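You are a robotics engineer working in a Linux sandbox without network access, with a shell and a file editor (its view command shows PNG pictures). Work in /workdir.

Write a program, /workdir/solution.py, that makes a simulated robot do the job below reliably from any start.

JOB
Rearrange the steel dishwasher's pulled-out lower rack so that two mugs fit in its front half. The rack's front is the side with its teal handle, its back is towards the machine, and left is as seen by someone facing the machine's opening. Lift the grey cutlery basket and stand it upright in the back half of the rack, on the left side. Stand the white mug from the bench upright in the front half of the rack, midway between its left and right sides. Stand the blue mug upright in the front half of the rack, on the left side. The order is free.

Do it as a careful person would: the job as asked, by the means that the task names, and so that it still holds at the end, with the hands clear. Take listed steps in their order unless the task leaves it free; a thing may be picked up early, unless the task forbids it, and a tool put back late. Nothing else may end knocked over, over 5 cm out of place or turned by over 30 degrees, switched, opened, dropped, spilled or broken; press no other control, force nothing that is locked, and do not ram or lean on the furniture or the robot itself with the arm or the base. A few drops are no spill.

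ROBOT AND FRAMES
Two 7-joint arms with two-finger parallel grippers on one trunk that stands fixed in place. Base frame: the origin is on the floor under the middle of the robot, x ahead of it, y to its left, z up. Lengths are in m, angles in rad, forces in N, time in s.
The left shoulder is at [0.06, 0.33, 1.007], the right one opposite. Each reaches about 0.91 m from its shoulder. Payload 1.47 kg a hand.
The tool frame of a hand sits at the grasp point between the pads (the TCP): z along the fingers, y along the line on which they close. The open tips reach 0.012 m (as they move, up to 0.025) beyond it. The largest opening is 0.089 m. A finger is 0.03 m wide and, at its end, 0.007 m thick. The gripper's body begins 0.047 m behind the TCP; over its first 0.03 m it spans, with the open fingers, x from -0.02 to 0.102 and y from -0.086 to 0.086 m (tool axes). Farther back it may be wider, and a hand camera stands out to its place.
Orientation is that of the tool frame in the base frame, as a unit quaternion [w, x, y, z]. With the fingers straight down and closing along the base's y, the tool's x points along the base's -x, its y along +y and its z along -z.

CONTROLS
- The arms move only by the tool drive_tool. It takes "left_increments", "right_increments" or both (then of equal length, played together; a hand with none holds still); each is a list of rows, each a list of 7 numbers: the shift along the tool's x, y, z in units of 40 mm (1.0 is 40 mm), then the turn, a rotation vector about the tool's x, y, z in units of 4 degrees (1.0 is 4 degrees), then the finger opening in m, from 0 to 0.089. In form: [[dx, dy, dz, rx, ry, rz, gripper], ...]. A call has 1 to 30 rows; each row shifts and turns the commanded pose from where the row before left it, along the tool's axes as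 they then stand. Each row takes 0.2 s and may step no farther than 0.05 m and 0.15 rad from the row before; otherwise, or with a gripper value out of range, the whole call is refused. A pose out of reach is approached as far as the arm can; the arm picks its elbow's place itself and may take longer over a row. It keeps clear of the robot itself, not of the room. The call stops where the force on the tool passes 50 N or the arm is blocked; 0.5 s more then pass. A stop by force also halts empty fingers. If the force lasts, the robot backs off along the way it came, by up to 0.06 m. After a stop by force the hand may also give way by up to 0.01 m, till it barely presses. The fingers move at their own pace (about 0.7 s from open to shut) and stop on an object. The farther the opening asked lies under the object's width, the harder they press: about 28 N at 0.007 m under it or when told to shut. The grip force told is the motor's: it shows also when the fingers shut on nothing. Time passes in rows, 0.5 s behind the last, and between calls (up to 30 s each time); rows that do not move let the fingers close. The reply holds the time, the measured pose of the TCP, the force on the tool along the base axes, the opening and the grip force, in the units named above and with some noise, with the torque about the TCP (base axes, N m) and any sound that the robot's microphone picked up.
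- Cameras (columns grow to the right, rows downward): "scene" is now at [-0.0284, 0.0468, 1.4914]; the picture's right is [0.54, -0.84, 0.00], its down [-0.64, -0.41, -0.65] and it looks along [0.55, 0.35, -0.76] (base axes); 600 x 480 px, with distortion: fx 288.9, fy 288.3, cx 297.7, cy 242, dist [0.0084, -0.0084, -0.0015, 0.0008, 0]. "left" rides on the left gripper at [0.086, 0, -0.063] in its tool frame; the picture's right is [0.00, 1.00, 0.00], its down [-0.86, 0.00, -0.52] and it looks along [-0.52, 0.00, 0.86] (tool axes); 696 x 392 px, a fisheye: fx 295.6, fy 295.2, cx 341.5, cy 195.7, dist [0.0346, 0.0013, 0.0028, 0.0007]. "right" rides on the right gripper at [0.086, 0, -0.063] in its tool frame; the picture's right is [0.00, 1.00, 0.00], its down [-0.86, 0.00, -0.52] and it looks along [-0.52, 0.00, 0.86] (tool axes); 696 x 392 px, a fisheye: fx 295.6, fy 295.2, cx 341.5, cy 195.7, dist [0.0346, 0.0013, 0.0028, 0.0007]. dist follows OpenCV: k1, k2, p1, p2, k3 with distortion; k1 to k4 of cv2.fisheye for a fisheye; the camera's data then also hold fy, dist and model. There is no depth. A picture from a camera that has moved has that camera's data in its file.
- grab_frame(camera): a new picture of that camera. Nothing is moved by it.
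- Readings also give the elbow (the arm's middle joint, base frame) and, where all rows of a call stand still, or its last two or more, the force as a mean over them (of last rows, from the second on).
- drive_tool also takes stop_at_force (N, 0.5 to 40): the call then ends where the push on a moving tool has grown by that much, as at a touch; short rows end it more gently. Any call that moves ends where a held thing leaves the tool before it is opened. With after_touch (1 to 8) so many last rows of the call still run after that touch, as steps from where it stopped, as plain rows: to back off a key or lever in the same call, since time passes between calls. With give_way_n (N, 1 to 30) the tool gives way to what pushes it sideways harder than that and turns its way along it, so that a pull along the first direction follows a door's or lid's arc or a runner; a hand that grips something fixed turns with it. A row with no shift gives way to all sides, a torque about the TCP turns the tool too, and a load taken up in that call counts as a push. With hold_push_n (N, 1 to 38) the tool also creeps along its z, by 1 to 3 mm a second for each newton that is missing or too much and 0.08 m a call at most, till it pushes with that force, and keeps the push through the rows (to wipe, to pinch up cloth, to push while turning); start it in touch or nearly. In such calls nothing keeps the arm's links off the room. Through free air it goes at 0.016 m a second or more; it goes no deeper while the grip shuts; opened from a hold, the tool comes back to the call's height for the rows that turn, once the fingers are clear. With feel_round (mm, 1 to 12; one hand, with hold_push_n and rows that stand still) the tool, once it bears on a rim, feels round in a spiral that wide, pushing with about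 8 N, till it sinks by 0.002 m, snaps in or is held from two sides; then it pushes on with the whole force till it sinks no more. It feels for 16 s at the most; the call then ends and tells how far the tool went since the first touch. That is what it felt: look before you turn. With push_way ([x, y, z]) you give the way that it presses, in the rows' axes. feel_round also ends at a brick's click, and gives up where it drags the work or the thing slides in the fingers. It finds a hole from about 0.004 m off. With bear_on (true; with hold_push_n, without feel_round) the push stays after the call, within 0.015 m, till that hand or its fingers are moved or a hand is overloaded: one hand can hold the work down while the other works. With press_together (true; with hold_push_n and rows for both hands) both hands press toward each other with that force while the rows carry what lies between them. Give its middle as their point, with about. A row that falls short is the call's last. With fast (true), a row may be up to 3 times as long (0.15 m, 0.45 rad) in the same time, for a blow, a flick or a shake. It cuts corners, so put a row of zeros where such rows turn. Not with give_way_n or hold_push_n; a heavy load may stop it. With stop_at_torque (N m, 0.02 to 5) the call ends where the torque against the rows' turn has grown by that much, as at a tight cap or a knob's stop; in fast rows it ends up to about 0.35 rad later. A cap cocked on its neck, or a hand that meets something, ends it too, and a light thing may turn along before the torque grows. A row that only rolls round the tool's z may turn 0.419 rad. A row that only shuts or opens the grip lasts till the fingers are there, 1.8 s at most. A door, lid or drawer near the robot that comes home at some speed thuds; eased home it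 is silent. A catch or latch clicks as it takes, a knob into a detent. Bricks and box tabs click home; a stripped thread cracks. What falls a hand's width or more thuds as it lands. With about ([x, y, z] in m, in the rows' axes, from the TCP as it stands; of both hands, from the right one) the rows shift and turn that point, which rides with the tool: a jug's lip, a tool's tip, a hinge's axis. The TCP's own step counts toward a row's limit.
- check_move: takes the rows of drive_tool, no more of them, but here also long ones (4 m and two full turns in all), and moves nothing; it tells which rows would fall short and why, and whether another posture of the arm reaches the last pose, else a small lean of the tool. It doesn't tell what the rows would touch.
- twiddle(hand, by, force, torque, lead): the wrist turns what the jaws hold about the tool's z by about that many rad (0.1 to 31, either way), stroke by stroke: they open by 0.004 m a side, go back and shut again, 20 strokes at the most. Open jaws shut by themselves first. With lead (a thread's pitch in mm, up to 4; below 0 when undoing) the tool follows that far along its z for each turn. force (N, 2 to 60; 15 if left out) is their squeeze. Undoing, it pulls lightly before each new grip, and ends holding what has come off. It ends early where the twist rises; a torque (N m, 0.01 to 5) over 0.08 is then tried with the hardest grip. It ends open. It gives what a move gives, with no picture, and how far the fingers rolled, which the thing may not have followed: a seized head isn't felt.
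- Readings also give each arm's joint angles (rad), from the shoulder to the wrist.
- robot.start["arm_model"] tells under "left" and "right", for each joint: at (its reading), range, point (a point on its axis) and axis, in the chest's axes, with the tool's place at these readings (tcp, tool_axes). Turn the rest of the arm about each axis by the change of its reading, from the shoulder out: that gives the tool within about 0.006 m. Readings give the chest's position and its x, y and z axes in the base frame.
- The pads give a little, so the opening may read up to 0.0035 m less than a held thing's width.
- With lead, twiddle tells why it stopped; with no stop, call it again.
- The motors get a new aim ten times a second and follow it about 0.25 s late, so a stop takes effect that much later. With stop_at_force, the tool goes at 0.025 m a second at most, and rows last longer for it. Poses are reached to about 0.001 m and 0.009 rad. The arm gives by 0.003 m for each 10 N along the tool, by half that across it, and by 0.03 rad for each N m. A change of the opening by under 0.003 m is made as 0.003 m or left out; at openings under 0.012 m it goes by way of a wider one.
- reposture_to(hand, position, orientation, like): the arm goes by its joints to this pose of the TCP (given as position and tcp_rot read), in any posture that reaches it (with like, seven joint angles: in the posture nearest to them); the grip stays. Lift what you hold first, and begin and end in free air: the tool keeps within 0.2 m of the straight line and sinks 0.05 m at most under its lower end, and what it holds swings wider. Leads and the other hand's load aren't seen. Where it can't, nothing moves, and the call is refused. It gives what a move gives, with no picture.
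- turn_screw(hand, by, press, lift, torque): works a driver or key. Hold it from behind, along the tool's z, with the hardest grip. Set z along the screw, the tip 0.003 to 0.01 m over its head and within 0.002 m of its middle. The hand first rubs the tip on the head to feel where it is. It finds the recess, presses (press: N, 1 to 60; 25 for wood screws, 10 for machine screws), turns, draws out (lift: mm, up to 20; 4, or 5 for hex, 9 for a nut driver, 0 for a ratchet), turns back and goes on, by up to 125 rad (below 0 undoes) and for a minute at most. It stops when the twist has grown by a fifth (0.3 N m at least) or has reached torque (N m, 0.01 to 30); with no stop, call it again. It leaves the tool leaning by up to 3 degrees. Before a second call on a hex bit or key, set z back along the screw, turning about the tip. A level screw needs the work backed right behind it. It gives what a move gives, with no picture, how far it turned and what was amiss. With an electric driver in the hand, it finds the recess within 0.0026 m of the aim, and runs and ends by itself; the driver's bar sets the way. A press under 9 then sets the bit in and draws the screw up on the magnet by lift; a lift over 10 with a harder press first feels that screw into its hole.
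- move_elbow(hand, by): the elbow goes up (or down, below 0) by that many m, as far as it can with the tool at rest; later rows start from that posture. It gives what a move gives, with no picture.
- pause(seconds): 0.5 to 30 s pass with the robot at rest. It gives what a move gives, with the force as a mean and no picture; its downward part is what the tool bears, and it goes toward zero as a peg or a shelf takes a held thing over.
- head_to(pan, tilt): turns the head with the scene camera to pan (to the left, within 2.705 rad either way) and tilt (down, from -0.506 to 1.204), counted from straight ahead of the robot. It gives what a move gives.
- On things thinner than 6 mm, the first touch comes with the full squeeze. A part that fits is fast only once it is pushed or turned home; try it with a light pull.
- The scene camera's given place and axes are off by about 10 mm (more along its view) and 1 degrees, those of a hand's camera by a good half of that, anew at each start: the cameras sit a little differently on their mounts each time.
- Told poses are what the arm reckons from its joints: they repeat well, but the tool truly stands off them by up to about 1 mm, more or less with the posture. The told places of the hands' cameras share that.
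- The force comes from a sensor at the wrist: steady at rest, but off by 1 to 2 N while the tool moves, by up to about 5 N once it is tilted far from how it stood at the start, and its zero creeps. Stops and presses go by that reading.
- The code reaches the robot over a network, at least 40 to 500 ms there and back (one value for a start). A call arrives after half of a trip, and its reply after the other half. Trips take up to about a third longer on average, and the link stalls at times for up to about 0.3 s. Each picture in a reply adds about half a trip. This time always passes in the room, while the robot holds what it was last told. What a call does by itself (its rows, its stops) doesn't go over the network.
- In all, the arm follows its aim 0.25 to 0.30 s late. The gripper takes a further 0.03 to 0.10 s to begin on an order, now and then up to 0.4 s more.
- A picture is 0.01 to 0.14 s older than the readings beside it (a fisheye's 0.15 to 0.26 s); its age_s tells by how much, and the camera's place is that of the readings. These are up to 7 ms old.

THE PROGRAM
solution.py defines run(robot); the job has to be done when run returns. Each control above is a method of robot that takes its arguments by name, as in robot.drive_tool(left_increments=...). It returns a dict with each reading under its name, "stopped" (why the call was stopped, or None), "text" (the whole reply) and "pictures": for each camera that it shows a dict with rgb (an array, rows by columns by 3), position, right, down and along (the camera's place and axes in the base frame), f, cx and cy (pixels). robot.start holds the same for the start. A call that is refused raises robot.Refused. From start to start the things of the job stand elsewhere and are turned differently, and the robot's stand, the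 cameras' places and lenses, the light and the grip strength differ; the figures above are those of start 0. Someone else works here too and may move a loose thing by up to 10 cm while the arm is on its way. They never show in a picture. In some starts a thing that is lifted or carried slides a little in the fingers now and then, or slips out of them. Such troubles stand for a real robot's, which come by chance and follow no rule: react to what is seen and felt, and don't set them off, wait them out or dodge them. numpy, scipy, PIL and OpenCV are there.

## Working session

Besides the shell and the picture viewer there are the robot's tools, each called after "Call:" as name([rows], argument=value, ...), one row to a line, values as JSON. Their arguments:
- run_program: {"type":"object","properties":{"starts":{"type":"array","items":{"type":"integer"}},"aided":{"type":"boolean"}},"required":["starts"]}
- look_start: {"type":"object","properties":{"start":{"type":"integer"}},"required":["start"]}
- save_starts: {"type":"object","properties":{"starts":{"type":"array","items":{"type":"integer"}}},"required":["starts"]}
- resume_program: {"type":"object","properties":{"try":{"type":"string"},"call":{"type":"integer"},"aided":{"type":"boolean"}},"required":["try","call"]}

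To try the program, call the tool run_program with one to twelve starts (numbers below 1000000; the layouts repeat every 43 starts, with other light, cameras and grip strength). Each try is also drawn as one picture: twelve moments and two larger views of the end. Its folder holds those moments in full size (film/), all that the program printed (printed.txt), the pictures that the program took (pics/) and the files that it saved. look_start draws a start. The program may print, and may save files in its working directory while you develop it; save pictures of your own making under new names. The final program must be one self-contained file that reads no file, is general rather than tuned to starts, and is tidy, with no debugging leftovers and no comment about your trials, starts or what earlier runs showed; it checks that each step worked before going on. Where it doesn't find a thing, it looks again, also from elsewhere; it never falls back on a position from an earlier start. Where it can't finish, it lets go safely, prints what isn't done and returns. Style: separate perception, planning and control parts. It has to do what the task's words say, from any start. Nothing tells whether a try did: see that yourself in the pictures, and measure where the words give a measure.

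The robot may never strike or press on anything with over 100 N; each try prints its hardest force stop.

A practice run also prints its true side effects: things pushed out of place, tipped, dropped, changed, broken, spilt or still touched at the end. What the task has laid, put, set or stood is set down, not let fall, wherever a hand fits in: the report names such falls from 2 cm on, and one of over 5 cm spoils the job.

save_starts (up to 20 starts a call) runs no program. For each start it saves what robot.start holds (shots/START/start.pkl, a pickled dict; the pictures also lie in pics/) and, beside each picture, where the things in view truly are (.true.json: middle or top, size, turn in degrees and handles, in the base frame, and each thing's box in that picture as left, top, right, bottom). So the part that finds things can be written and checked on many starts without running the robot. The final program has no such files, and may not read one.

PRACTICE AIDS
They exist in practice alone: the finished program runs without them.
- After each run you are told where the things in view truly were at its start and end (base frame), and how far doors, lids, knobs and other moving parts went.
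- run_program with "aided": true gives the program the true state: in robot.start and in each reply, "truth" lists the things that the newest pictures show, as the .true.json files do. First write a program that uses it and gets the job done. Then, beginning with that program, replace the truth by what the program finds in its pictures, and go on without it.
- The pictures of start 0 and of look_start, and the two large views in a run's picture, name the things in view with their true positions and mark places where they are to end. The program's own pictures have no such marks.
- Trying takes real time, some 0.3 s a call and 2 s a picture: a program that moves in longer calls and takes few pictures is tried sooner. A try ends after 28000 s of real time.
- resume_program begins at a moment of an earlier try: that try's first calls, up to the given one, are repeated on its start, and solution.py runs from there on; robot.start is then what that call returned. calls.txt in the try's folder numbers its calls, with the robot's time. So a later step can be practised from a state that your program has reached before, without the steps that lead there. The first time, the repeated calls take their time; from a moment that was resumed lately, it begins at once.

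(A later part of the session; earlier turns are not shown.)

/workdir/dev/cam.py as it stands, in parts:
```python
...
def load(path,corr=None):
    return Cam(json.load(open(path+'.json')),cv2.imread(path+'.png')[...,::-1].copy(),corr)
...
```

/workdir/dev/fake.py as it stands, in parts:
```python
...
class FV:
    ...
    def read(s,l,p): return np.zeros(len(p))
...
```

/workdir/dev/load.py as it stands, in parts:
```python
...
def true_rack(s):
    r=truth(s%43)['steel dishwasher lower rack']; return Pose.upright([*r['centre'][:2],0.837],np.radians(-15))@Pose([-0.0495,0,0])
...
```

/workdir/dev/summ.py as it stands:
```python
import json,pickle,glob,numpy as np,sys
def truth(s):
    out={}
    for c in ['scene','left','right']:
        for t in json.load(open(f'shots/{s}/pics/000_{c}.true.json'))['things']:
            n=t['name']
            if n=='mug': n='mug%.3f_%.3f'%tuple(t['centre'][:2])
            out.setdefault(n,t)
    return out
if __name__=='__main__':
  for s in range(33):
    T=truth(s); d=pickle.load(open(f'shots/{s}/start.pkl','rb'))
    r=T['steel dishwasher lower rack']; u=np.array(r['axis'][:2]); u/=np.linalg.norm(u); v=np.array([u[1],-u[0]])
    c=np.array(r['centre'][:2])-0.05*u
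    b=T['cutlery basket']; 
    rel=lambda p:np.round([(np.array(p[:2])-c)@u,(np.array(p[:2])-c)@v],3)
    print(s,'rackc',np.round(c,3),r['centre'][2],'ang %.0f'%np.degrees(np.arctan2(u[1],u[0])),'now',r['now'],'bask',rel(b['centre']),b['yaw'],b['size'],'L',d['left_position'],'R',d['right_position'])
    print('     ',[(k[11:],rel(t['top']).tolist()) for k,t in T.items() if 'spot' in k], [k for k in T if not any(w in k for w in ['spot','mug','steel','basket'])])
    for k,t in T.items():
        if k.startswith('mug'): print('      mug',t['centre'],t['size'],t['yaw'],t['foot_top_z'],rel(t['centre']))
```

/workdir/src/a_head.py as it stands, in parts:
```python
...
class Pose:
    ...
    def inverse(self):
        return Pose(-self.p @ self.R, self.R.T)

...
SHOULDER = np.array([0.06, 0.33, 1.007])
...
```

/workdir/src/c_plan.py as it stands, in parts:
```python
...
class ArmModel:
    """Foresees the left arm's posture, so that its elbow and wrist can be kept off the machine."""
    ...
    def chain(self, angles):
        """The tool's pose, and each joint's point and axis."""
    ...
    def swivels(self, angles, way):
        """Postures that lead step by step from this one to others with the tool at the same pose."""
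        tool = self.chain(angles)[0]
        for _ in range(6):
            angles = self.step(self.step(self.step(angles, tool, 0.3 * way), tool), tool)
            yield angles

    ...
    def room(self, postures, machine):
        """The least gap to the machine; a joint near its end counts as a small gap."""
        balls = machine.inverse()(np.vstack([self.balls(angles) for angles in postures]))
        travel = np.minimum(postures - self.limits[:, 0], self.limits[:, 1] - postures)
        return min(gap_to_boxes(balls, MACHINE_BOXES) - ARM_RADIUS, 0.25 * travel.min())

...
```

```bash
cd /workdir && cat src/c_plan.py
```

```text
# ======================================================================================
# Planning
# ======================================================================================

# Heights above the rack's floor: of the empty tool, and of the foot of what it carries.
TRAVEL_Z = 0.27
MUG_CARRY_Z = 0.16
BASKET_CARRY_Z = 0.088
CLEAR_OF_MACHINE_X = 0.02
BASKET_GOAL = Pose([np.mean(TINE_ROWS_X[:2]), -0.151, 0.0])
# The floor between the tine rows is too open for a mug; in front of the last row its wires lie close.
MUG_GOALS = {"white": np.array([0.193, 0.0, 0.0]), "blue": np.array([0.196, -0.155, 0.0])}
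MUG_APPROACH_X = 0.199
PINCH_OPENING = 0.034
RELEASE_OPENING = 0.024
MAX_ROLL = np.radians(146)
AMPLE_ROOM = 0.03
FINGER_ROOM = 0.005


def bearing_from_shoulder(point):
    return np.arctan2(point[1] - SHOULDER[1], point[0] - SHOULDER[0])


def wrist_roll(tool):
    """About how far the wrist's last joint is turned from its middle."""
    return wrap(tool.yaw - bearing_from_shoulder(tool.p))


def stretch(tool):
    """The distance from the shoulder to the wrist's middle."""
    axis = tool.R[:, 2]
    offset = tool.p - WRIST_BEHIND_TOOL * axis - SHOULDER
    return np.linalg.norm(offset - WRIST_OFFSET * unit(offset - (offset @ axis) * axis))


def in_reach(tool):
    return ARM_REACH[0] < stretch(tool) < ARM_REACH[1] and abs(wrist_roll(tool)) < MAX_ROLL


def eased(tool):
    """The pose with its fingers tipped away from the shoulder by as much as it takes to reach it."""
    axis = np.cross(unit((tool.p - SHOULDER) * [1, 1, 0]), UP)
    poses = [Pose(tool.p, turn(angle * axis) @ tool.R) for angle in np.arange(0.0, 0.6, 0.02)]
    return next((pose for pose in poses if stretch(pose) < ARM_REACH[1]), poses[-1])


def swing(start, goal):
    """Poses along the straight line to the goal that turn the hand the way its wrist can go."""
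    rolls = np.array([wrist_roll(start), wrist_roll(goal)])
    first, last = (turn(-pose.yaw * UP) @ pose.R for pose in (start, goal))
    path = []
    for share in np.linspace(0.0, 1.0, 2 + int(max(abs(rolls[1] - rolls[0]) / 0.6, distance(start, goal) / 0.05)))[1:]:
        point = start.p + share * (goal.p - start.p)
        yaw = bearing_from_shoulder(point) + np.interp(share, (0, 1), rolls)
        path.append(Pose(point, turn(yaw * UP) @ first @ turn(share * turn_vector(first.T @ last))))
    return path


class ArmModel:
    """Foresees the left arm's posture, so that its elbow and wrist can be kept off the machine."""

    def __init__(self, start):
        model, chest = start["arm_model"]["left"], np.array(start["chest position"])
        self.angles, self.limits = np.array(model["at"]), np.array(model["range"])
        self.points, self.axes = model["point"] + chest, unit(np.array(model["axis"]))
        self.tool = Pose(model["tcp"] + chest, Rotation.from_matrix(np.transpose(model["tool_axes"])).as_matrix())

    def chain(self, angles):
        """The tool's pose, and each joint's point and axis."""
        moved, points, axes = Pose(), [], []
        for point, axis, R in zip(self.points, self.axes, turn(self.axes * (angles - self.angles)[:, None])):
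            points.append(moved(point))
            axes.append(moved.R @ axis)
            moved = moved @ Pose(point - R @ point, R)
        return moved @ self.tool, np.array(points), np.array(axes)

    def step(self, angles, goal, swivel=0.0):
        """The least change of the joints toward the goal, plus one that moves the elbow alone."""
        tool, points, axes = self.chain(angles)
        jacobian = np.c_[np.cross(axes, tool.p - points), axes].T
        idle = np.linalg.svd(jacobian)[2][-1]
        error = np.r_[goal.p - tool.p, turn_vector(goal.R @ tool.R.T)]
        least = jacobian.T @ np.linalg.solve(jacobian @ jacobian.T + 3e-4 * np.eye(6), error)
        return angles + least + swivel * idle * np.sign(idle[2])

    def follow(self, angles, path):
        """The postures that the arm passes on its way along the path."""
        postures = [angles]
        for pose in in_steps(self.chain(angles)[0], path, 0.025, 0.15):
            postures.append(self.step(postures[-1], pose))
        return postures

    def swivels(self, angles, way):
        """Postures that lead step by step from this one to others with the tool at the same pose."""
        tool = self.chain(angles)[0]
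        for _ in range(6):
            angles = self.step(self.step(self.step(angles, tool, 0.3 * way), tool), tool)
            yield angles

    def balls(self, angles):
        """The middles of balls of ARM_RADIUS that hold the arm from the elbow on."""
        tool, points, axes = self.chain(angles)
        elbow, wrist = points[3], points[5]
        bend = wrist + ((elbow - wrist) @ axes[4]) * axes[4]
        forearm = [elbow, elbow + 0.088 * axes[3], bend + 0.088 * axes[3] - 0.06 * axes[4], bend - 0.17 * axes[4],
                   wrist + 0.058 * axes[5], wrist, tool([0, 0, -0.28]), tool([0, 0, -0.1])]
        return along_segments([(bend, wrist), *zip(forearm, forearm[1:])], 0.04)[0]

    def room(self, postures, machine):
        """The least gap to the machine; a joint near its end counts as a small gap."""
        balls = machine.inverse()(np.vstack([self.balls(angles) for angles in postures]))
        travel = np.minimum(postures - self.limits[:, 0], self.limits[:, 1] - postures)
        return min(gap_to_boxes(balls, MACHINE_BOXES) - ARM_RADIUS, 0.25 * travel.min())

    def prepare(self, angles, path, machine):
        """Postures to go through, with the tool at rest, so that the path leaves room; and that room."""
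        present = self.room([angles], machine)
        ahead = lambda angles: self.room(self.follow(angles, path)[1:], machine)
        choices = [(ahead(angles), [])]
        for way in (-1, 1) if choices[0][0] < min(present, AMPLE_ROOM) else ():
            steps = []
            for posture in self.swivels(angles, way):
                if self.room([posture], machine) < min(present, AMPLE_ROOM / 2):
                    break
                steps = steps + [posture]
                choices.append((ahead(posture), steps))
                if choices[-1][0] > AMPLE_ROOM:
                    break
        return max(choices, key=lambda choice: min(choice[0], AMPLE_ROOM) - 0.003 * len(choice[1]))


def survey_poses(rack):
    """Views of the rack's floor with the hand turned three ways; the last one is above the basket."""
    return [eased(rack @ Pose.fingers_down(point, np.radians(yaw), lean)) for point, yaw, lean in (
        ((0.11, -0.16, 0.31), 0, 0.0), ((0.12, -0.15, 0.31), 90, 0.0),
        ((0.12, -0.15, 0.31), 180, 0.35), ((0.15, -0.04, 0.31), 180, 0.4))]


def view_from_above(point, rack, start):
    """A tool pose that holds the camera at this point, looking down, and is easy to reach from the start."""
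    choices = []
    for yaw in np.radians(np.arange(0, 360, 10)):
        tool = Pose.fingers_down(point, yaw, 0.4)
        tool = tool.shifted(-tool.R @ CAMERA_IN_TOOL)
        wrist = tool([0, 0, -WRIST_BEHIND_TOOL])
        strain = (max(0.0, stretch(tool) - 0.58) + max(0.0, 0.42 - np.linalg.norm((wrist - SHOULDER)[:2]))
                  + max(0.0, CLEAR_OF_MACHINE_X - rack.inverse()(wrist)[0]))
        if abs(wrist_roll(tool)) < MAX_ROLL - 0.2:
            choices.append((-100 * strain - abs(wrist_roll(tool) - wrist_roll(start)), tool))
    return eased(best_of(choices))


def basket_grip(basket, rack):
    """The basket's pose with x toward the rack's front, and the tool on its handle in that frame.

    The hand leans back so that the wrist keeps away from the machine.
    """
    if abs(wrap(basket.yaw - rack.yaw)) > np.pi / 2:
        basket = basket @ Pose.upright((0, 0, 0), np.pi)
    return basket, basket.inverse() @ eased(basket @ Pose.fingers_down((0.0, 0.0, 0.2), np.pi, 0.17))


def basket_route(basket, rack):
    """Up and along the tine rows toward the arm until it is free of them, then to above its goal."""
    sideways = np.clip(BASKET_GOAL.p[1] - rack.inverse()(basket.p)[1], -0.09, 0.09)
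    return [basket.shifted(rack.R @ [0.0, sideways / 10, 0.012]), basket.shifted(rack.R @ [0.0, sideways, BASKET_CARRY_Z]),
            rack @ BASKET_GOAL.shifted(BASKET_CARRY_Z * UP)]


def mug_route(mug, goal, rack):
    """Straight up, then in over the rack's side and behind its handle."""
    return [mug.shifted((RACK_HEIGHT + MUG_CARRY_Z - mug.p[2]) * UP),
            rack @ Pose([0.16, -0.2, MUG_CARRY_Z], goal.R), rack @ Pose([0.16, goal.p[1], MUG_CARRY_Z], goal.R)]


def room_for(boxes, pose, obstacles):
    """The least gap between boxes that come straight down to this pose and the obstacle points."""
    near = obstacles[np.linalg.norm((obstacles - pose.p)[:, :2], axis=1) < 0.16]
    lowered = np.vstack([near - drop * UP for drop in np.arange(0.0, 0.2, 0.04)])
    return gap_to_boxes(pose.inverse()(lowered), boxes)


@dataclass
class MugPlan:
    grip: Pose    # the tool in the mug's frame
    goal: Pose    # the mug in the rack's frame
    score: float


def merit(room):
    """The first centimetre of room counts most."""
    return min(room, 0.02) + 3 * min(room, 0.012)


class MugPlanner:
    """Chooses where to pinch a mug's wall and which way the mug is to face. It works in the rack's frame.

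    `standing` holds points on the things in the rack; pinches near the points in `refused` are left out.
    """

    PINCHES = [Pose.fingers_down(Pose.upright((0, 0, 0), bearing)([MUG_WALL_RADIUS, 0.0, MUG_HEIGHT - 0.01]), bearing + side)
               for bearing, side in product(np.radians(np.arange(70, 291, 10)), np.radians([-90, 90]))]

    def __init__(self, colour, rack, standing, refused):
        self.rack, self.refused = rack, refused
        self.obstacles = np.vstack([RACK_SKIN, *standing])
        self.placings = list(self._placings(colour))

    def _placings(self, colour):
        """For each pinch, the best way to stand the mug at its goal, with the handle away from the other mug."""
        place = MUG_GOALS[colour]
        away = unit(2 * place - sum(MUG_GOALS.values()))
        goals = [Pose.upright(place, yaw) for yaw in np.radians(np.arange(0, 360, 10))]
        handle_rooms = [room_for([MUG_HANDLE_BOX], goal, self.obstacles) for goal in goals]
        for grip in self.PINCHES:
            plans = []
            for goal, handle_room in zip(goals, handle_rooms):
                above = goal.shifted([-0.015, 0.0, MUG_CARRY_Z])
                if handle_room > FINGER_ROOM and all(in_reach(self.rack @ pose @ grip) for pose in (goal, above)):
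                    hand_room = room_for(hand_boxes(RELEASE_OPENING), goal @ grip, self.obstacles)
                    score = merit(handle_room) + merit(hand_room) + 0.008 * goal.R[:, 0] @ away - 0.1 * abs(grip.p[1])
                    plans += [MugPlan(grip, goal, score)] if hand_room > FINGER_ROOM else []
            if plans:
                yield max(plans, key=lambda plan: plan.score)

    def _room(self, mug, grip):
        tool = mug @ grip
        if not in_reach(self.rack @ tool) or any(distance(self.rack @ tool, pose) < 0.025 for pose in self.refused):
            return -1.0
        return room_for(hand_boxes(PINCH_OPENING), tool, self.obstacles)

    def direct(self, mug, least_room=FINGER_ROOM):
        """The best plan that takes the mug to its goal in one grip, or None."""
        rooms = [(self._room(mug, plan.grip), plan) for plan in self.placings]
        choices = [(plan.score + merit(room) + 0.5 * min(stretch(self.rack @ mug @ plan.grip), 0.2), plan)
                   for room, plan in rooms if room > least_room]
        return best_of(choices) if choices else None

    def aside(self, mug, clutter):
        """A short move on the bench after which there is a direct plan, or None.

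        `clutter` tells for some points what share of them is not on bare bench.
        """
        moves = []
        for x, y, yaw in product((-0.02, 0.0, 0.02, 0.04, 0.06), (0.0, -0.02, -0.04, -0.06), np.radians(np.arange(-90, 91, 30))):
            way = [Pose.upright(mug.p + share * np.array([x, y, 0.0]), mug.yaw + share * yaw) for share in (0.5, 1.0)]
            moves.append((clutter(np.vstack([pose(MUG_SKIN) for pose in way])) + np.hypot(x, y) + 0.02 * abs(yaw), way))
        grips = [grip for grip in self.PINCHES if self._room(mug, grip) > FINGER_ROOM]
        for cost, way in sorted(moves, key=lambda move: move[0]):
            if (grips and all(room_for([MUG_HANDLE_BOX], pose, self.obstacles) > 2 * FINGER_ROOM for pose in way)
                    and self.direct(way[-1], 3 * FINGER_ROOM)):
                room, grip = max(((min(self._room(pose, grip) for pose in [mug, *way]), grip) for grip in grips),
                                 key=lambda choice: choice[0])
                if room > FINGER_ROOM:
                    return MugPlan(grip, way[-1], -cost)
        return None
```

```bash
cd /workdir && cat src/d_ctrl.py src/e_job.py
```

```text
# ======================================================================================
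# Control
# ======================================================================================

class Hand:
    """One arm with its gripper."""

    ROW_SHIFT, ROW_TURN = 0.04, np.radians(4.0)
    MAX_ROWS, MAX_TURN = 30, 0.135

    def __init__(self, robot, side):
        self.robot, self.side = robot, side
        self.reading = robot.start
        self.order = FULL_OPENING

    @property
    def pose(self):
        w, x, y, z = self.reading[self.side + "_tcp_rot"]
        return Pose(self.reading[self.side + "_position"], Rotation.from_quat([x, y, z, w]).as_matrix())

    @property
    def opening(self):
        return self.reading[self.side + "_gripper_width"]

    @property
    def joints(self):
        return np.array(self.reading[self.side + "_joint angles"])

    def look(self, mount=np.zeros(6)):
        picture = self.robot.grab_frame(camera=self.side)["pictures"][self.side]
        return hand_view(picture, self.pose, self.opening, mount)

    def move(self, *path, step=0.04):
        """Goes through free air and comes to rest at the last pose."""
        goal = path[-1]
        self._drive(self._rows(path, step) + self._still(2))
        if distance(self.pose, goal) > 0.003:
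            self._drive(self._rows([goal], step) + self._still(2))
        if distance(self.pose, goal) > 0.012:
            raise Trouble("the arm fell short")

    def feel(self, *path, force=5.0):
        """Goes slowly along the path and tells whether a touch stopped it."""
        return self._drive(self._rows(path, 0.01) + self._still(1), stop_at_force=force)

    def reposture(self, postures):
        """Swings the elbow through these postures while the tool keeps its pose."""
        pose = self.pose
        x, y, z, w = Rotation.from_matrix(pose.R).as_quat().tolist()
        for joints in postures:
            self._call(self.robot.reposture_to, hand=self.side, position=pose.p.tolist(),
                       orientation=[w, x, y, z], like=joints.tolist())

    def set_opening(self, opening):
        self.order = opening
        self._drive(self._still(1))

    def _still(self, count):
        return [[0.0] * 6 + [self.order]] * count

    def _rows(self, path, step):
        poses = [self.pose, *in_steps(self.pose, path, step, self.MAX_TURN)]
        changes = [before.inverse() @ after for before, after in zip(poses, poses[1:])]
        return [[*(change.p / self.ROW_SHIFT).tolist(), *(turn_vector(change.R) / self.ROW_TURN).tolist(), self.order]
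                for change in changes]

    def _drive(self, rows, **options):
        parts = (rows[first:first + self.MAX_ROWS] for first in range(0, len(rows), self.MAX_ROWS))
        return any(self._call(self.robot.drive_tool, **{self.side + "_increments": part}, **options) for part in parts)

    def _call(self, control, **arguments):
        """Returns True at the touch asked for; any other stop is a trouble."""
        try:
            self.reading = control(**arguments)
        except self.robot.Refused as refusal:
            raise Trouble(f"a move was refused: {refusal}") from refusal
        stopped = self.reading["stopped"]
        if stopped and "as much as was asked" not in stopped:
            raise Trouble(stopped)
        return bool(stopped)


# ======================================================================================
# The job
# ======================================================================================

@dataclass
class Kind:
    """How a kind of thing is seen and held."""
    lines: Lines
    skin: np.ndarray
    approach_opening: float
    release_opening: float
    held_widths: tuple
    hover: float


BASKET = Kind(BASKET_BARS, np.vstack([BASKET_BODY_SKIN, BASKET_HANDLE_SKIN]), 0.06, 0.06, (0.013, 0.025), 0.05)
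MUG = Kind(MUG_RIM, MUG_SKIN, PINCH_OPENING, RELEASE_OPENING, (0.003, 0.012), 0.07)


class Job:
    def __init__(self, robot):
        self.robot = robot
        self.hand = Hand(robot, "left")
        self.arm = ArmModel(robot.start)
        self.mount = np.zeros(6)
        self.machine = self.rack = None
        self.standing = {}    # what is known to stand at its goal, with its pose in the rack's frame
        self.refused = []     # pinches at which the fingers met something
        self.held = None      # the kind of thing in the fingers
        self.grip = None      # the tool in the held thing's frame

    # ---- moving about

    def look(self):
        return self.hand.look(self.mount)

    def rise(self, height=TRAVEL_Z):
        """Straight up to a free height, then out from under the machine's top."""
        tool = self.rack.inverse() @ self.hand.pose
        raised = tool.shifted(max(0.0, height - tool.p[2]) * UP)
        out = raised.shifted([max(0.0, CLEAR_OF_MACHINE_X - tool.p[0]), 0.0, 0.0])
        if distance(tool, out) > 0.005:
            self.hand.move(eased(self.rack @ raised), eased(self.rack @ out))

    def make_room(self, path):
        """Swings the elbow, if need be, to where the arm will pass the machine all along the path."""
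        room, postures = self.arm.prepare(self.hand.joints, path, self.machine)
        print('DBG room', round(room, 3), len(postures))
        if room < min(0.0, self.arm.room([self.hand.joints], self.machine)):
            raise Trouble("the arm has no room beside the machine")
        self.hand.reposture(postures)

    def go(self, *path, step=0.04):
        """Goes through free air; in two legs if no one posture suits the whole way."""
        if len(path) > 1 and self.arm.prepare(self.hand.joints, path, self.machine)[0] < 0.6 * AMPLE_ROOM:
            self.go(*path[:len(path) // 2], step=step)
            self.go(*path[len(path) // 2:], step=step)
        else:
            self.make_room(path)
            self.hand.move(*path, step=step)

    def travel(self, goal):
        """Takes the empty hand over everything to a pose."""
        start = self.hand.pose
        if np.linalg.norm((goal.p - start.p)[:2]) < 0.08 and min(start.p[2], goal.p[2]) > RACK_HEIGHT + 0.15:
            self.go(*swing(start, goal))
            return
        self.rise()
        above = eased(goal.shifted(max(0.0, RACK_HEIGHT + TRAVEL_Z - goal.p[2]) * UP))
        self.go(*swing(self.hand.pose, above), goal)

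    def look_down_from(self, point):
        self.travel(view_from_above(point, self.rack, self.hand.pose))
        return self.look()

    # ---- the rack

    def find_rack(self):
        pictures = self.robot.start["pictures"]
        other_hand = Hand(self.robot, "right")
        other_hand.move(Pose(SHOULDER * [1, -1, 1] + [0.19, -0.02, 0.14], other_hand.pose.R))
        self.rack = spot_rack(hand_view(pictures["left"], self.hand.pose, self.hand.opening), [View(pictures["scene"])])
        if self.rack is None:
            raise Trouble("the rack was not found")
        self.machine = self.rack
        self.rise()
        views = []
        for pose in survey_poses(self.rack):
            self.travel(pose)
            views.append(self.look())
        fit = survey_rack(views, self.rack)
        self.machine, self.rack, self.mount = fit.pose, fit.pose, fit.mount

    def in_rack(self):
        """Points on the things that stand at their goals, in the rack's frame."""
        return [pose((BASKET if name == "basket" else MUG).skin) for name, pose in self.standing.items()]

    # ---- taking and putting

    def confirm(self, kind, pose):
        fit = align([self.look()], kind.lines, pose, (0.005, 0.005, 0.0, 0.0, 0.0, 0.03 * (kind is BASKET)))
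        print('DBG confirm', round(fit.support, 2), round(fit.coverage, 2), (pose.inverse() @ fit.pose).p.round(4))
        if fit.support < 0.5 or distance(fit.pose, pose) > 0.006:
            raise Trouble("it is no longer where it was seen")
        return fit.pose

    def take(self, kind, pose, grip, lift):
        """Comes down on a thing and grips it, looking before each step whether it is still there.

        The arm is readied for the path `lift` that is to follow.
        """
        self.hand.order = kind.approach_opening
        self.travel(eased((pose @ grip).shifted(kind.hover * UP)))
        self.make_room([pose @ grip, *lift])
        pose = self.confirm(kind, pose)
        if self.hand.feel((pose @ grip).shifted(0.7 * kind.hover * UP), pose @ grip):
            self.refused.append(pose @ grip)
            raise Trouble("the fingers met something on their way down")
        pose = self.confirm(kind, pose)
        self.hand.set_opening(0.0)
        if not kind.held_widths[0] < self.hand.opening < kind.held_widths[1]:
            self.hand.set_opening(kind.approach_opening)
            raise Trouble("the fingers did not close on it")
        self.held, self.grip = kind, pose.inverse() @ self.hand.pose

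    def held_pose(self):
        return self.hand.pose @ self.grip.inverse()

    def review_hold(self):
        """Sees anew how the thing sits in the fingers, and where the rack is."""
        view = self.look()
        if self.hand.opening < self.held.held_widths[0]:
            raise Trouble("it slipped out of the fingers")
        pose = track_held(view, self.held.lines, self.held_pose(), self.hand.pose)
        if pose is not None:
            self.grip = pose.inverse() @ self.hand.pose
        self.rack = track_rack(view.without(self.held_pose()(self.held.skin)), self.rack)

    def tool_for(self, pose, shift=(0.0, 0.0, 0.0)):
        """The tool's pose that brings the held thing to this pose in the rack's frame."""
        return self.rack @ pose.shifted(shift) @ self.grip

    def let_go(self):
        self.hand.set_opening(self.held.release_opening)
        self.held = None

    def lower(self, goal, stations):
        """Lowers the held thing by way of `stations` (shifts from the goal) and lets go once it stands."""
        for _ in range(3):
            self.review_hold()
            touched = self.hand.feel(*(self.tool_for(goal, shift) for shift in [*stations, -0.008 * UP]))
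            self.review_hold()
            pose = self.rack.inverse() @ self.held_pose()
            print('DBG lowered', touched, (pose.p - goal.p).round(4), np.degrees(pose.tilt).round(1))
            if touched and pose.tilt < 0.08 and (abs(pose.p - goal.p) < [0.006, 0.012, 0.006]).all():
                self.let_go()
                return
            self.hand.move(self.hand.pose.shifted(max(0.0, stations[0][2] - pose.p[2]) * UP), step=0.015)
        raise Trouble("it would not stand at its place")

    def recover(self):
        """After a trouble: sets down what is still held and takes the hand up."""
        if self.held and self.hand.opening > self.held.held_widths[0]:
            self.hand.feel(self.hand.pose.shifted(-0.3 * UP))
        if self.held:
            self.let_go()
        self.rise()

    # ---- the basket

    def locate_basket(self):
        for place in ((0.07, -0.04), (0.05, -0.15), (0.07, 0.05)):
            self.travel(eased(self.rack @ Pose.fingers_down((place[0] + 0.06, place[1], 0.32), np.pi, 0.35)))
            view = self.look()
            basket = find_basket(view, self.rack, (0.14, 0.2), np.radians([0, -6, 6]))
            if basket is not None:
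                return basket
        raise Trouble("it was not found")

    def move_basket(self):
        basket, grip = basket_grip(self.locate_basket(), self.rack)
        self.take(BASKET, basket, grip, [pose @ grip for pose in basket_route(basket, self.rack)])
        *lift, above_goal = basket_route(self.held_pose(), self.rack)
        self.hand.move(*(pose @ self.grip for pose in lift), step=0.02)
        self.review_hold()
        self.go(above_goal @ self.grip, step=0.03)
        self.lower(BASKET_GOAL, [0.082 * UP])
        self.rise()

    def check_basket(self):
        self.travel(eased(self.rack @ Pose.fingers_down((0.04, BASKET_GOAL.p[1], 0.3), np.pi, 0.6)))
        basket = find_basket(self.look(), self.rack @ BASKET_GOAL, (0.03, 0.07))
        if basket is not None:
            pose = self.rack.inverse() @ basket
            if pose.tilt < 0.1 and (abs(pose.p - BASKET_GOAL.p) < [0.02, 0.04, 0.012]).all():
                return pose
        return None

    # ---- the mugs

    def inspect_mug(self, colour, rough):
        """Looks at a mug from straight above; returns its pose, or None if it is not there."""
        view = self.look_down_from([*rough.p[:2], max(rough.p[2] + 0.39, RACK_HEIGHT + 0.27)])
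        rims = find_rims(view, rough, (0.02, 0.02))
        return turn_to_handle(view, rims[0].pose, colour) if rims else None

    def locate_mug(self, colour):
        bench = self.rack @ Pose([0.25, -0.5, BENCH_Z])
        for place in ((0.28, -0.54), (0.28, -0.42), (0.3, -0.7), (0.18, -0.5)):
            view = self.look_down_from(self.rack([*place, 0.37]))
            for rim in find_rims(view, bench, (0.3, 0.34)):
                blue = blueness(view, rim.pose)
                if np.isnan(blue) or (blue > 0.35) == (colour == "blue"):
                    mug = self.inspect_mug(colour, rim.pose)
                    if mug is not None:
                        return mug
        raise Trouble("it was not found")

    def shift_mug(self, mug, planner):
        """Moves a mug a little on the bench, to where the fingers have room for the right pinch."""
        view = self.look().without(mug(MUG_BODY_SKIN), mug(box_skin(*MUG_HANDLE_BOX)))
        busy = clutter_layer(view)
        plan = planner.aside(self.rack.inverse() @ mug, lambda points: np.nan_to_num(view.read(busy, self.rack(points))).mean())
        if plan is None:
            raise Trouble("there is no room for the fingers")
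        print('DBG aside', plan.goal.p - self.rack.inverse()(mug.p), np.degrees(plan.goal.yaw - mug.yaw + self.rack.yaw), plan.score)
        self.take(MUG, mug, plan.grip, [self.rack @ plan.goal @ plan.grip])
        self.hand.move(self.hand.pose.shifted(0.015 * UP), self.tool_for(plan.goal, 0.015 * UP), step=0.015)
        self.lower(plan.goal, [0.012 * UP])

    def move_mug(self, colour):
        mug = self.locate_mug(colour)
        planner = MugPlanner(colour, self.rack, self.in_rack(), self.refused)
        plan = planner.direct(self.rack.inverse() @ mug)
        if plan is None:
            self.shift_mug(mug, planner)
            return
        self.take(MUG, mug, plan.grip, [mug_route(mug, plan.goal, self.rack)[0] @ plan.grip])
        lifted, entry, over = (pose @ self.grip for pose in mug_route(self.held_pose(), plan.goal, self.rack))
        self.hand.move(lifted)
        self.go(*swing(lifted, entry), over)
        self.make_room([self.tool_for(plan.goal)])
        self.review_hold()
        ahead = MUG_APPROACH_X - plan.goal.p[0]
        self.hand.move(self.tool_for(plan.goal, [ahead - 0.01, 0, 0.1]), step=0.03)
        self.lower(plan.goal, [(ahead, 0, 0.085), (ahead, 0, 0.022), (0, 0, 0.012)])
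        self.rise()

    def check_mug(self, colour):
        goal = self.rack @ Pose(MUG_GOALS[colour])
        mug = self.inspect_mug(colour, goal)
        return None if mug is None else self.rack.inverse() @ mug

    # ---- all of it

    def move(self, name):
        self.move_basket() if name == "basket" else self.move_mug(name)

    def check(self, name):
        pose = self.check_basket() if name == "basket" else self.check_mug(name)
        self.standing.pop(name, None)
        if pose is not None:
            self.standing[name] = pose


def run(robot):
    job = Job(robot)
    job.find_rack()
    for name in ("basket", "white", "blue"):
        for _ in range(4):
            try:
                job.move(name)
            except Trouble as trouble:
                print(f"{name}: {trouble}")
                job.recover()
            job.check(name)
            if name in job.standing:
                break
    print("standing:", list(job.standing))
```

```bash
cd /workdir && cat dev/aid.py && cat dev/fake.py && cat fk.sh && cat dev/load.py dev/mont.py && ls runs | tail -20
```

```text
# ---- development layer
import pickle as _pk
np.set_printoptions(suppress=True, precision=4, linewidth=200)
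_LOG = []; _JOB = []; _LAST = [{}]
def _true_things(reading):
    out = []
    for t in reading.get('truth', []) or []:
        if t['name'] == 'mug': out.append(('mug', Pose.upright([*t['centre'][:2], t['foot_top_z'][0]], np.radians(t['yaw'])) @ Pose([-0.019, 0, 0]), t))
        if t['name'] == 'cutlery basket': out.append(('basket', Pose.upright([*t['centre'][:2], t['foot_top_z'][0]], np.radians(t['yaw'])), t))
        if t['name'].endswith('lower rack'): out.append(('rack', Pose.upright([*t['centre'][:2], 0.837], np.radians(-15)) @ Pose([-0.0495, 0, 0]), t))
    return out
def _err(tag, kind, pose):
    if pose is None: print('ERR', tag, kind, None); return
    c = [(distance(p, pose), p, t) for k, p, t in _true_things(_LAST[0]) if k == kind]
    if c:
        _, p, t = min(c, key=lambda x: x[0])
        print('ERR', tag, kind, (1000 * (pose.p - p.p)).round(1), 'yaw', round(np.degrees(wrap(pose.yaw - p.yaw)), 1), 'tilt', round(np.degrees(pose.tilt), 1), t.get('tilt'))
_init = Job.__init__
def _i(self, robot): _init(self, robot); _JOB.append(self)
Job.__init__ = _i
_look = Hand.look
def _l(self, mount=np.zeros(6)):
    import sys
    v = _look(self, mount); f = sys._getframe(1); names = []
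    while f and len(names) < 4: names.append(f.f_code.co_name); f = f.f_back
    j = _JOB[0]; r = {**self.reading, **_LAST[0]}; pk = lambda p: None if p is None else (p.p, p.R)
    tag = '<'.join(n for n in names if n not in ('look', 'look_down_from') and not n.startswith('_'))
    _LOG.append(dict(tag=tag, t=r['time_s'], pic={k: x for k, x in r['pictures'][self.side].items()}, tool=pk(self.pose), opening=self.opening, mount=mount, rack=pk(j.rack), grip=pk(j.grip), truth=r.get('truth')))
    print('LOOK', len(_LOG) - 1, tag, r['time_s'], 'q', r['left_joint angles'], 'w', self.opening)
    return v
Hand.look = _l
_drv = Hand._call
def _d(self, rows, **o):
    try: return _drv(self, rows, **o)
    finally:
        if self.reading['stopped'] and 'as was asked' not in self.reading['stopped']:
            print('STOP', self.reading['time_s'], self.reading['stopped'], (_JOB[0].rack.inverse() @ self.pose).p if _JOB[0].rack else None, self.reading['left_joint angles'])
Hand._call = _d
def _wrap(name, after):
    f = getattr(Job, name)
    def g(self, *a, **k):
        r = f(self, *a, **k); after(self, r, *a); return r
    setattr(Job, name, g)
_wrap('find_rack', lambda s, r: (_err('survey', 'rack', s.rack), print('mount', s.mount)))
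_wrap('locate_basket', lambda s, r: _err('locate', 'basket', r))
_wrap('inspect_mug', lambda s, r, *a: _err('inspect', 'mug', r))
_wrap('confirm', lambda s, r, k, p: _err('confirm', 'mug' if k is MUG else 'basket', r))
_wrap('review_hold', lambda s, r: (_err('held', 'mug' if s.held is MUG else 'basket', s.held_pose()), print('GRIP', s.grip.p, np.degrees(s.grip.tilt).round(1))))
_run = run
def run(robot):
    class R:
        def __getattr__(s, n): return getattr(robot, n)
        def grab_frame(s, **k): _LAST[0] = robot.grab_frame(**k); return _LAST[0]
    try: _run(R())
    finally:
        for e in _LOG: e['pic']['rgb'] = cv2.imencode('.png', np.asarray(e['pic']['rgb']))[1]
        _pk.dump(_LOG, open('log.pkl', 'wb'))
exec(open('dev/load.py').read())
import builtins
class Fake:
    class Refused(Exception): pass
    def __init__(s,n):
        s.start=pickle.load(open(f'shots/{n}/start.pkl','rb')); s.M=ArmModel(s.start); s.q=np.array(s.start['left_joint angles']); s.rack=true_rack(n); s.w=0.089; s.log=[]; s.nrep=0
        s.cmd=s.M.chain(s.q)[0]; s.start['left_position']=s.cmd.p
    def reply(s,stopped=None):
        t=s.M.chain(s.q)[0]; x,y,z,w=Rotation.from_matrix(t.R).as_quat()
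        return {**s.start,'left_position':t.p,'left_tcp_rot':[w,x,y,z],'left_joint angles':s.q,'left_gripper_width':s.w,'stopped':stopped}
    def note(s,qs):
        f=sys._getframe(2); names=[]
        while f: names.append(f.f_code.co_name); f=f.f_back
        names=[n for n in names if n[0] not in '_<' and n not in('move','run','go')]
        balls=s.rack.inverse()(np.vstack([s.M.balls(q) for q in qs])); qs=np.array(qs)
        s.log.append((gap_to_boxes(balls,MACHINE_BOXES)-ARM_RADIUS,np.minimum(qs-s.M.limits[:,0],s.M.limits[:,1]-qs).min(),'<'.join(names[:4]),qs[-1].round(2)))
    def drive_tool(s,left_increments=None,right_increments=None,**k):
        if right_increments is not None: return {**s.start,'stopped':None,'right_position':[0.25,-0.35,1.147]}
        qs=[s.q]
        for r in left_increments:
            s.cmd=s.cmd.nudged(np.r_[np.array(r[:3])*0.04,np.radians(4*np.array(r[3:6]))])
            for _ in range(2): s.q=s.M.step(s.q,s.cmd)
            qs.append(s.q); s.w=max(r[6],0.0185 if s.job.hand.pose.p[2]>1.0 else 0.007) if r[6]==0 and s.w>0.02 else (s.w if r[6]==0 else r[6])
        s.note(qs[1:]); 
        return s.reply('as much as was asked' if k and s.job.held else None)
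    def reposture_to(s,hand,position,orientation,like):
        qs=np.linspace(s.q,like,4); s.note(qs); s.q=np.array(like); s.nrep+=1
        s.dev=max(getattr(s,'dev',0),max(distance(s.M.chain(q)[0],s.cmd) for q in qs)); return s.reply()
class FV:
    def without(s,*a): return s
    def read(s,l,p): return np.zeros(len(p))
def simulate(n,mugs=None,verbose=False):
    F=Fake(n); T=truth(n); rack=F.rack
    ms=sorted([v for k,v in T.items() if k.startswith('mug')],key=lambda v:-v['centre'][1])
    things=dict(zip(('white','blue'),[Pose.upright([*v['centre'][:2],0.71],np.radians(v['yaw']))@Pose([-0.019,0,0]) for v in ms]))
    if mugs: things=mugs(things,rack)
    things['basket']=rack@Pose([0.1,0.028,0]); G=globals()
    class J(Job):
        def look(s): return FV()
        def confirm(s,kind,pose): return pose
        def review_hold(s): pass
        def lower(s,goal,stations):
            s.hand.feel(*(s.tool_for(goal,x) for x in [*stations,0*UP])); s.let_go(); things[s.now]=rack@goal
        def let_go(s): things[s.now]=s.held_pose(); Job.let_go(s)
        def move(s,name): s.now=name; Job.move(s,name)
    def Jinit(robot): F.job=J(robot); return F.job
    G['spot_rack']=lambda *a:rack; G['survey_rack']=lambda *a:Fit(rack,1,1,np.zeros(6)); G['find_basket']=lambda *a:things['basket']
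    G['find_rims']=lambda v,f,h:[Fit(things[F.job.now],1,1,0)]*int(distance(f,things[F.job.now])<h[0]*1.4); G['blueness']=lambda *a:np.nan; G['turn_to_handle']=lambda v,m,c:things[c]
    G['clutter_layer']=lambda *a:None
    out=[]; G['print']=lambda *a:(out.append(' '.join(map(str,a))) if verbose or not str(a[0]).startswith('DBG') or 'aside' in a[0] else None)
    old=G['Job']; 
    try:
        code=run.__code__; import types
        types.FunctionType(code,{**G,'Job':Jinit})(F)
    except Trouble as t: out.append('TROUBLE '+str(t))
    del G['print']
    start=F.M.room([np.array(F.start['left_joint angles'])],rack)
    worst=sorted(F.log[1:])[:2]
    print(n,'start %.3f esc %.3f'%(start,F.log[0][0]),'rep',F.nrep,'dev %.3f'%getattr(F,'dev',0),'lim %.2f'%min(l[1] for l in F.log),[(round(float(w[0]),3),w[2]) for w in worst],out if not verbose else '')
    if verbose: print('\n'.join(out)); [print(round(l[0],3),round(l[1],2),l[2],l[3]) for l in F.log]
if __name__=='__main__':
    for n in (map(int,sys.argv[1:]) if sys.argv[1:] else range(33)): simulate(n,verbose=len(sys.argv)==2)
cd /workdir; (python3 dev/fake.py $(seq 0 15) > /tmp/a.txt &  python3 dev/fake.py $(seq 16 32) > /tmp/b.txt; wait); cat /tmp/a.txt /tmp/b.txt | sed "s/, *\"standing: \['basket', 'white', 'blue'\]\"//; s/\[\"standing: \['basket', 'white', 'blue'\]\"\]/ok/; s/<simulate//g; s/travel<look_down_from/look/g" | cut -c1-260
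import sys,json,pickle,glob,time,cv2,numpy as np
sys.path.insert(0,'dev')
np.set_printoptions(suppress=True,precision=4,linewidth=160)
import os
src=''.join(open(f).read() for f in sorted(glob.glob('src/*.py')))
exec(compile(src,'all_src','exec'))
from summ import truth
def tool_of(d,side='left'):
    w,x,y,z=d[side+'_tcp_rot']; return Pose(d[side+'_position'],Rotation.from_quat([x,y,z,w]).as_matrix())
def true_rack(s):
    r=truth(s%43)['steel dishwasher lower rack']; return Pose.upright([*r['centre'][:2],0.837],np.radians(-15))@Pose([-0.0495,0,0])
def pic(path):
    d=json.load(open(path+'.json')); d['rgb']=cv2.imread(path+'.png')[...,::-1].copy(); return d
CAMR=np.array([[0,1,0],[-0.8552,0,-0.5184],[-0.5184,0,0.8552]]).T
def hv(path,opening,mount=np.zeros(6)):
    d=pic(path); v=View(d); tool=v.told@Pose([0.0863,0,-0.0633],CAMR).inverse()
    h=hand_view(d,tool,opening,mount); h.rgb=d['rgb']; h.tool=tool; return h
def draw(v,clouds,scale=1.0):
    im=v.rgb[...,::-1].copy(); im[v.open<0.5]=im[v.open<0.5]//2+np.array([60,0,60],np.uint8)
    im=cv2.resize(im,None,fx=scale,fy=scale,interpolation=cv2.INTER_CUBIC)
    for c,col in zip(clouds,[(0,0,255),(0,255,0),(255,255,0),(0,255,255)]*3):
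        for p in v.project(c).reshape(-1,2): cv2.circle(im,(int((p[0]+.5)*scale),int((p[1]+.5)*scale)),1,col,-1)
    return im
import sys,cv2,numpy as np
def mont(files,cols,out,scale=1.0,labels=None):
    ims=[cv2.imread(f) if isinstance(f,str) else f for f in files]
    ims=[cv2.resize(i,None,fx=scale,fy=scale,interpolation=cv2.INTER_AREA if scale<1 else cv2.INTER_CUBIC) for i in ims]
    h=max(i.shape[0] for i in ims); w=max(i.shape[1] for i in ims)
    rows=(len(ims)+cols-1)//cols
    M=np.zeros((rows*h,cols*w,3),np.uint8)
    for k,i in enumerate(ims):
        i=i.copy()
        if labels: cv2.putText(i,str(labels[k]),(5,18),0,0.6,(0,255,255),2)
        M[k//cols*h:k//cols*h+i.shape[0],k%cols*w:k%cols*w+i.shape[1]]=i
    cv2.imwrite(out,M)
if __name__=='__main__':
    out=sys.argv[1]; cols=int(sys.argv[2]); sc=float(sys.argv[3]); fs=sys.argv[4:]
    mont(fs,cols,out,sc,labels=[f.split('/')[-3]+'/'+f.split('/')[-1][:-4] if f.count('/')>=2 else f for f in fs])
002_start1
004_start0
005_start2
006_start1
007_start1
008_start1
009_start1
010_start1
011_start1
012_start31
```

```bash
cd /workdir && python3 dev/fake.py 30 2>&1 | tail -30; python3 dev/fake.py 0 2>&1 | tail -30
```

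```text
30 start -0.003 esc -0.003 rep 2 dev 0.001 lim -0.01 [(0.021, 'travel<find_rack<simulate'), (0.027, 'travel<find_rack<simulate')] 
DBG room 0.021 0
DBG room 0.056 2
DBG room 0.101 0
DBG room 0.04 0
DBG room 0.001 0
DBG room -0.001 0
TROUBLE the arm has no room beside the machine
-0.003 0.84 rise<find_rack<simulate [-1.66 -0.13  0.75  1.73  0.09  1.51  2.22]
0.021 0.94 travel<find_rack<simulate [-1.29 -0.13  0.64  1.64  0.08  1.61 -0.91]
0.027 1.5 travel<find_rack<simulate [-1.29 -0.13  0.64  1.64  0.08  1.61 -0.91]
0.027 1.49 reposture<make_room<travel<find_rack [-1.51 -0.16  0.83  1.64  0.12  1.62 -0.95]
0.037 1.32 reposture<make_room<travel<find_rack [-1.74 -0.22  1.    1.63  0.18  1.63 -1.  ]
0.055 0.96 travel<find_rack<simulate [-2.1  -0.31  1.27  1.58  0.29  1.66  0.49]
0.101 0.44 travel<find_rack<simulate [-2.61 -0.78  1.39  1.26  0.47  2.01  1.8 ]
0.182 0.16 travel<find_rack<simulate [-2.9  -0.82  1.54  1.03  0.55  1.96  1.84]
0.165 -0.01 travel<find_rack<simulate [-3.06 -0.85  1.61  0.88  0.61  1.95  1.86]
0 start 0.002 esc 0.002 rep 2 dev 0.001 lim 0.04 [(0.04, 'travel<find_rack<simulate'), (0.04, 'travel<find_rack<simulate')] 
DBG room 0.039 0
DBG room 0.053 2
DBG room 0.056 0
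DBG room 0.032 0
DBG room 0.01 0
DBG room -0.013 0
TROUBLE the arm has no room beside the machine
0.002 0.77 rise<find_rack<simulate [-2.28 -0.36  1.15  1.69  0.33  1.6   2.  ]
0.04 0.8 travel<find_rack<simulate [-1.77 -0.01  1.09  1.53  0.01  1.62 -0.94]
0.04 1.29 travel<find_rack<simulate [-1.77 -0.01  1.09  1.53  0.01  1.62 -0.94]
0.04 1.07 reposture<make_room<travel<find_rack [-1.98 -0.02  1.29  1.53  0.02  1.62 -0.95]
0.042 0.86 reposture<make_room<travel<find_rack [-2.19 -0.06  1.47  1.53  0.06  1.62 -0.98]
0.053 0.52 travel<find_rack<simulate [-2.53 -0.43  1.49  1.45  0.43  1.71  0.32]
0.161 0.22 travel<find_rack<simulate [-2.84 -0.87  1.39  1.13  0.58  2.05  1.69]
0.235 0.13 travel<find_rack<simulate [-2.93 -0.88  1.42  1.06  0.64  1.99  1.73]
0.223 0.04 travel<find_rack<simulate [-3.02 -0.9   1.46  0.99  0.69  1.92  1.76]
```

```bash
cd /workdir && cat > dev/t14.py <<'EOF'
exec(open('dev/load.py').read())
s=pickle.load(open('shots/30/start.pkl','rb')); M=ArmModel(s); rack=true_rack(30)
print(M.limits); print(rack.p, rack.inverse()(SHOULDER))
q=np.array([-2.9,-0.82,1.54,1.03,0.55,1.96,1.84])
for way in (-1,1):
    for p in M.swivels(q,way): print(way,p.round(2),round(M.room([p],rack),3), M.chain(p)[1][3].round(2))
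for n in range(33):
    r=true_rack(n); print(n, r.inverse()(SHOULDER).round(3), end=' | ')
EOF
python3 dev/t14.py
```

```text
[[-3.0543  3.0543]
 [-2.0246  2.0595]
 [-3.0543  3.0543]
 [-0.0524  3.1591]
 [-3.0543  3.0543]
 [-1.6581  3.1067]
 [-3.0543  3.0543]]
[0.3602 0.7528 0.837 ] [-0.1805 -0.4861  0.17  ]
-1 [-2.92 -0.94  1.36  1.01  0.72  2.03  1.76] 0.032 [0.3  0.33 1.19]
-1 [-2.97 -1.05  1.18  0.99  0.9   2.12  1.68] 0.021 [0.31 0.34 1.17]
-1 [-3.04 -1.15  1.01  0.97  1.07  2.22  1.63] 0.005 [0.32 0.35 1.15]
-1 [-3.11 -1.24  0.83  0.96  1.25  2.32  1.58] -0.014 [0.33 0.36 1.14]
-1 [-3.19 -1.3   0.65  0.95  1.44  2.42  1.56] -0.035 [0.33 0.38 1.12]
-1 [-3.28 -1.36  0.47  0.95  1.63  2.52  1.56] -0.057 [0.33 0.39 1.11]
1 [-2.91 -0.7   1.73  1.04  0.39  1.91  1.93] 0.037 [0.26 0.33 1.23]
1 [-2.95 -0.59  1.93  1.05  0.23  1.87  2.02] 0.026 [0.25 0.34 1.24]
1 [-3.03 -0.51  2.15  1.06  0.1   1.85  2.1 ] 0.005 [0.23 0.36 1.25]
1 [-3.15 -0.44  2.38  1.06 -0.02  1.85  2.17] -0.024 [0.22 0.37 1.26]
1 [-3.29 -0.4   2.62  1.06 -0.11  1.86  2.23] -0.059 [0.21 0.38 1.26]
1 [-3.44 -0.37  2.85  1.06 -0.2   1.87  2.28] -0.097 [0.2  0.39 1.26]
0 [-0.167 -0.534  0.17 ] | 1 [-0.132 -0.473  0.17 ] | 2 [-0.131 -0.473  0.17 ] | 3 [-0.119 -0.521  0.17 ] | 4 [-0.132 -0.473  0.17 ] | 5 [-0.131 -0.473  0.17 ] | 6 [-0.132 -0.473  0.17 ] | 7 [-0.106 -0.57   0.17 ] | 8 [-0.07  -0.508  0.17 ] | 9 [-0.131 -0.473  0.17 ] | 10 [-0.167 -0.534  0.17 ] | 11 [-0.131 -0.473  0.17 ] | 12 [-0.119 -0.521  0.17 ] | 13 [-0.132 -0.473  0.17 ] | 14 [-0.071 -0.509  0.17 ] | 15 [-0.132 -0.473  0.17 ] | 16 [-0.132 -0.473  0.17 ] | 17 [-0.168 -0.534  0.17 ] | 18 [-0.131 -0.473  0.17 ] | 19 [ 0.026 -0.483  0.17 ] | 20 [-0.131 -0.473  0.17 ] | 21 [-0.119 -0.521  0.17 ] | 22 [-0.167 -0.534  0.17 ] | 23 [-0.132 -0.473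  0.17 ] | 24 [-0.106 -0.57   0.17 ] | 25 [-0.132 -0.473  0.17 ] | 26 [-0.132 -0.473  0.17 ] | 27 [-0.132 -0.473  0.17 ] | 28 [-0.131 -0.473  0.17 ] | 29 [-0.132 -0.473  0.17 ] | 30 [-0.181 -0.486  0.17 ] | 31 [ 0.027 -0.482  0.17 ] | 32 [-0.168 -0.534  0.17 ] | 
```

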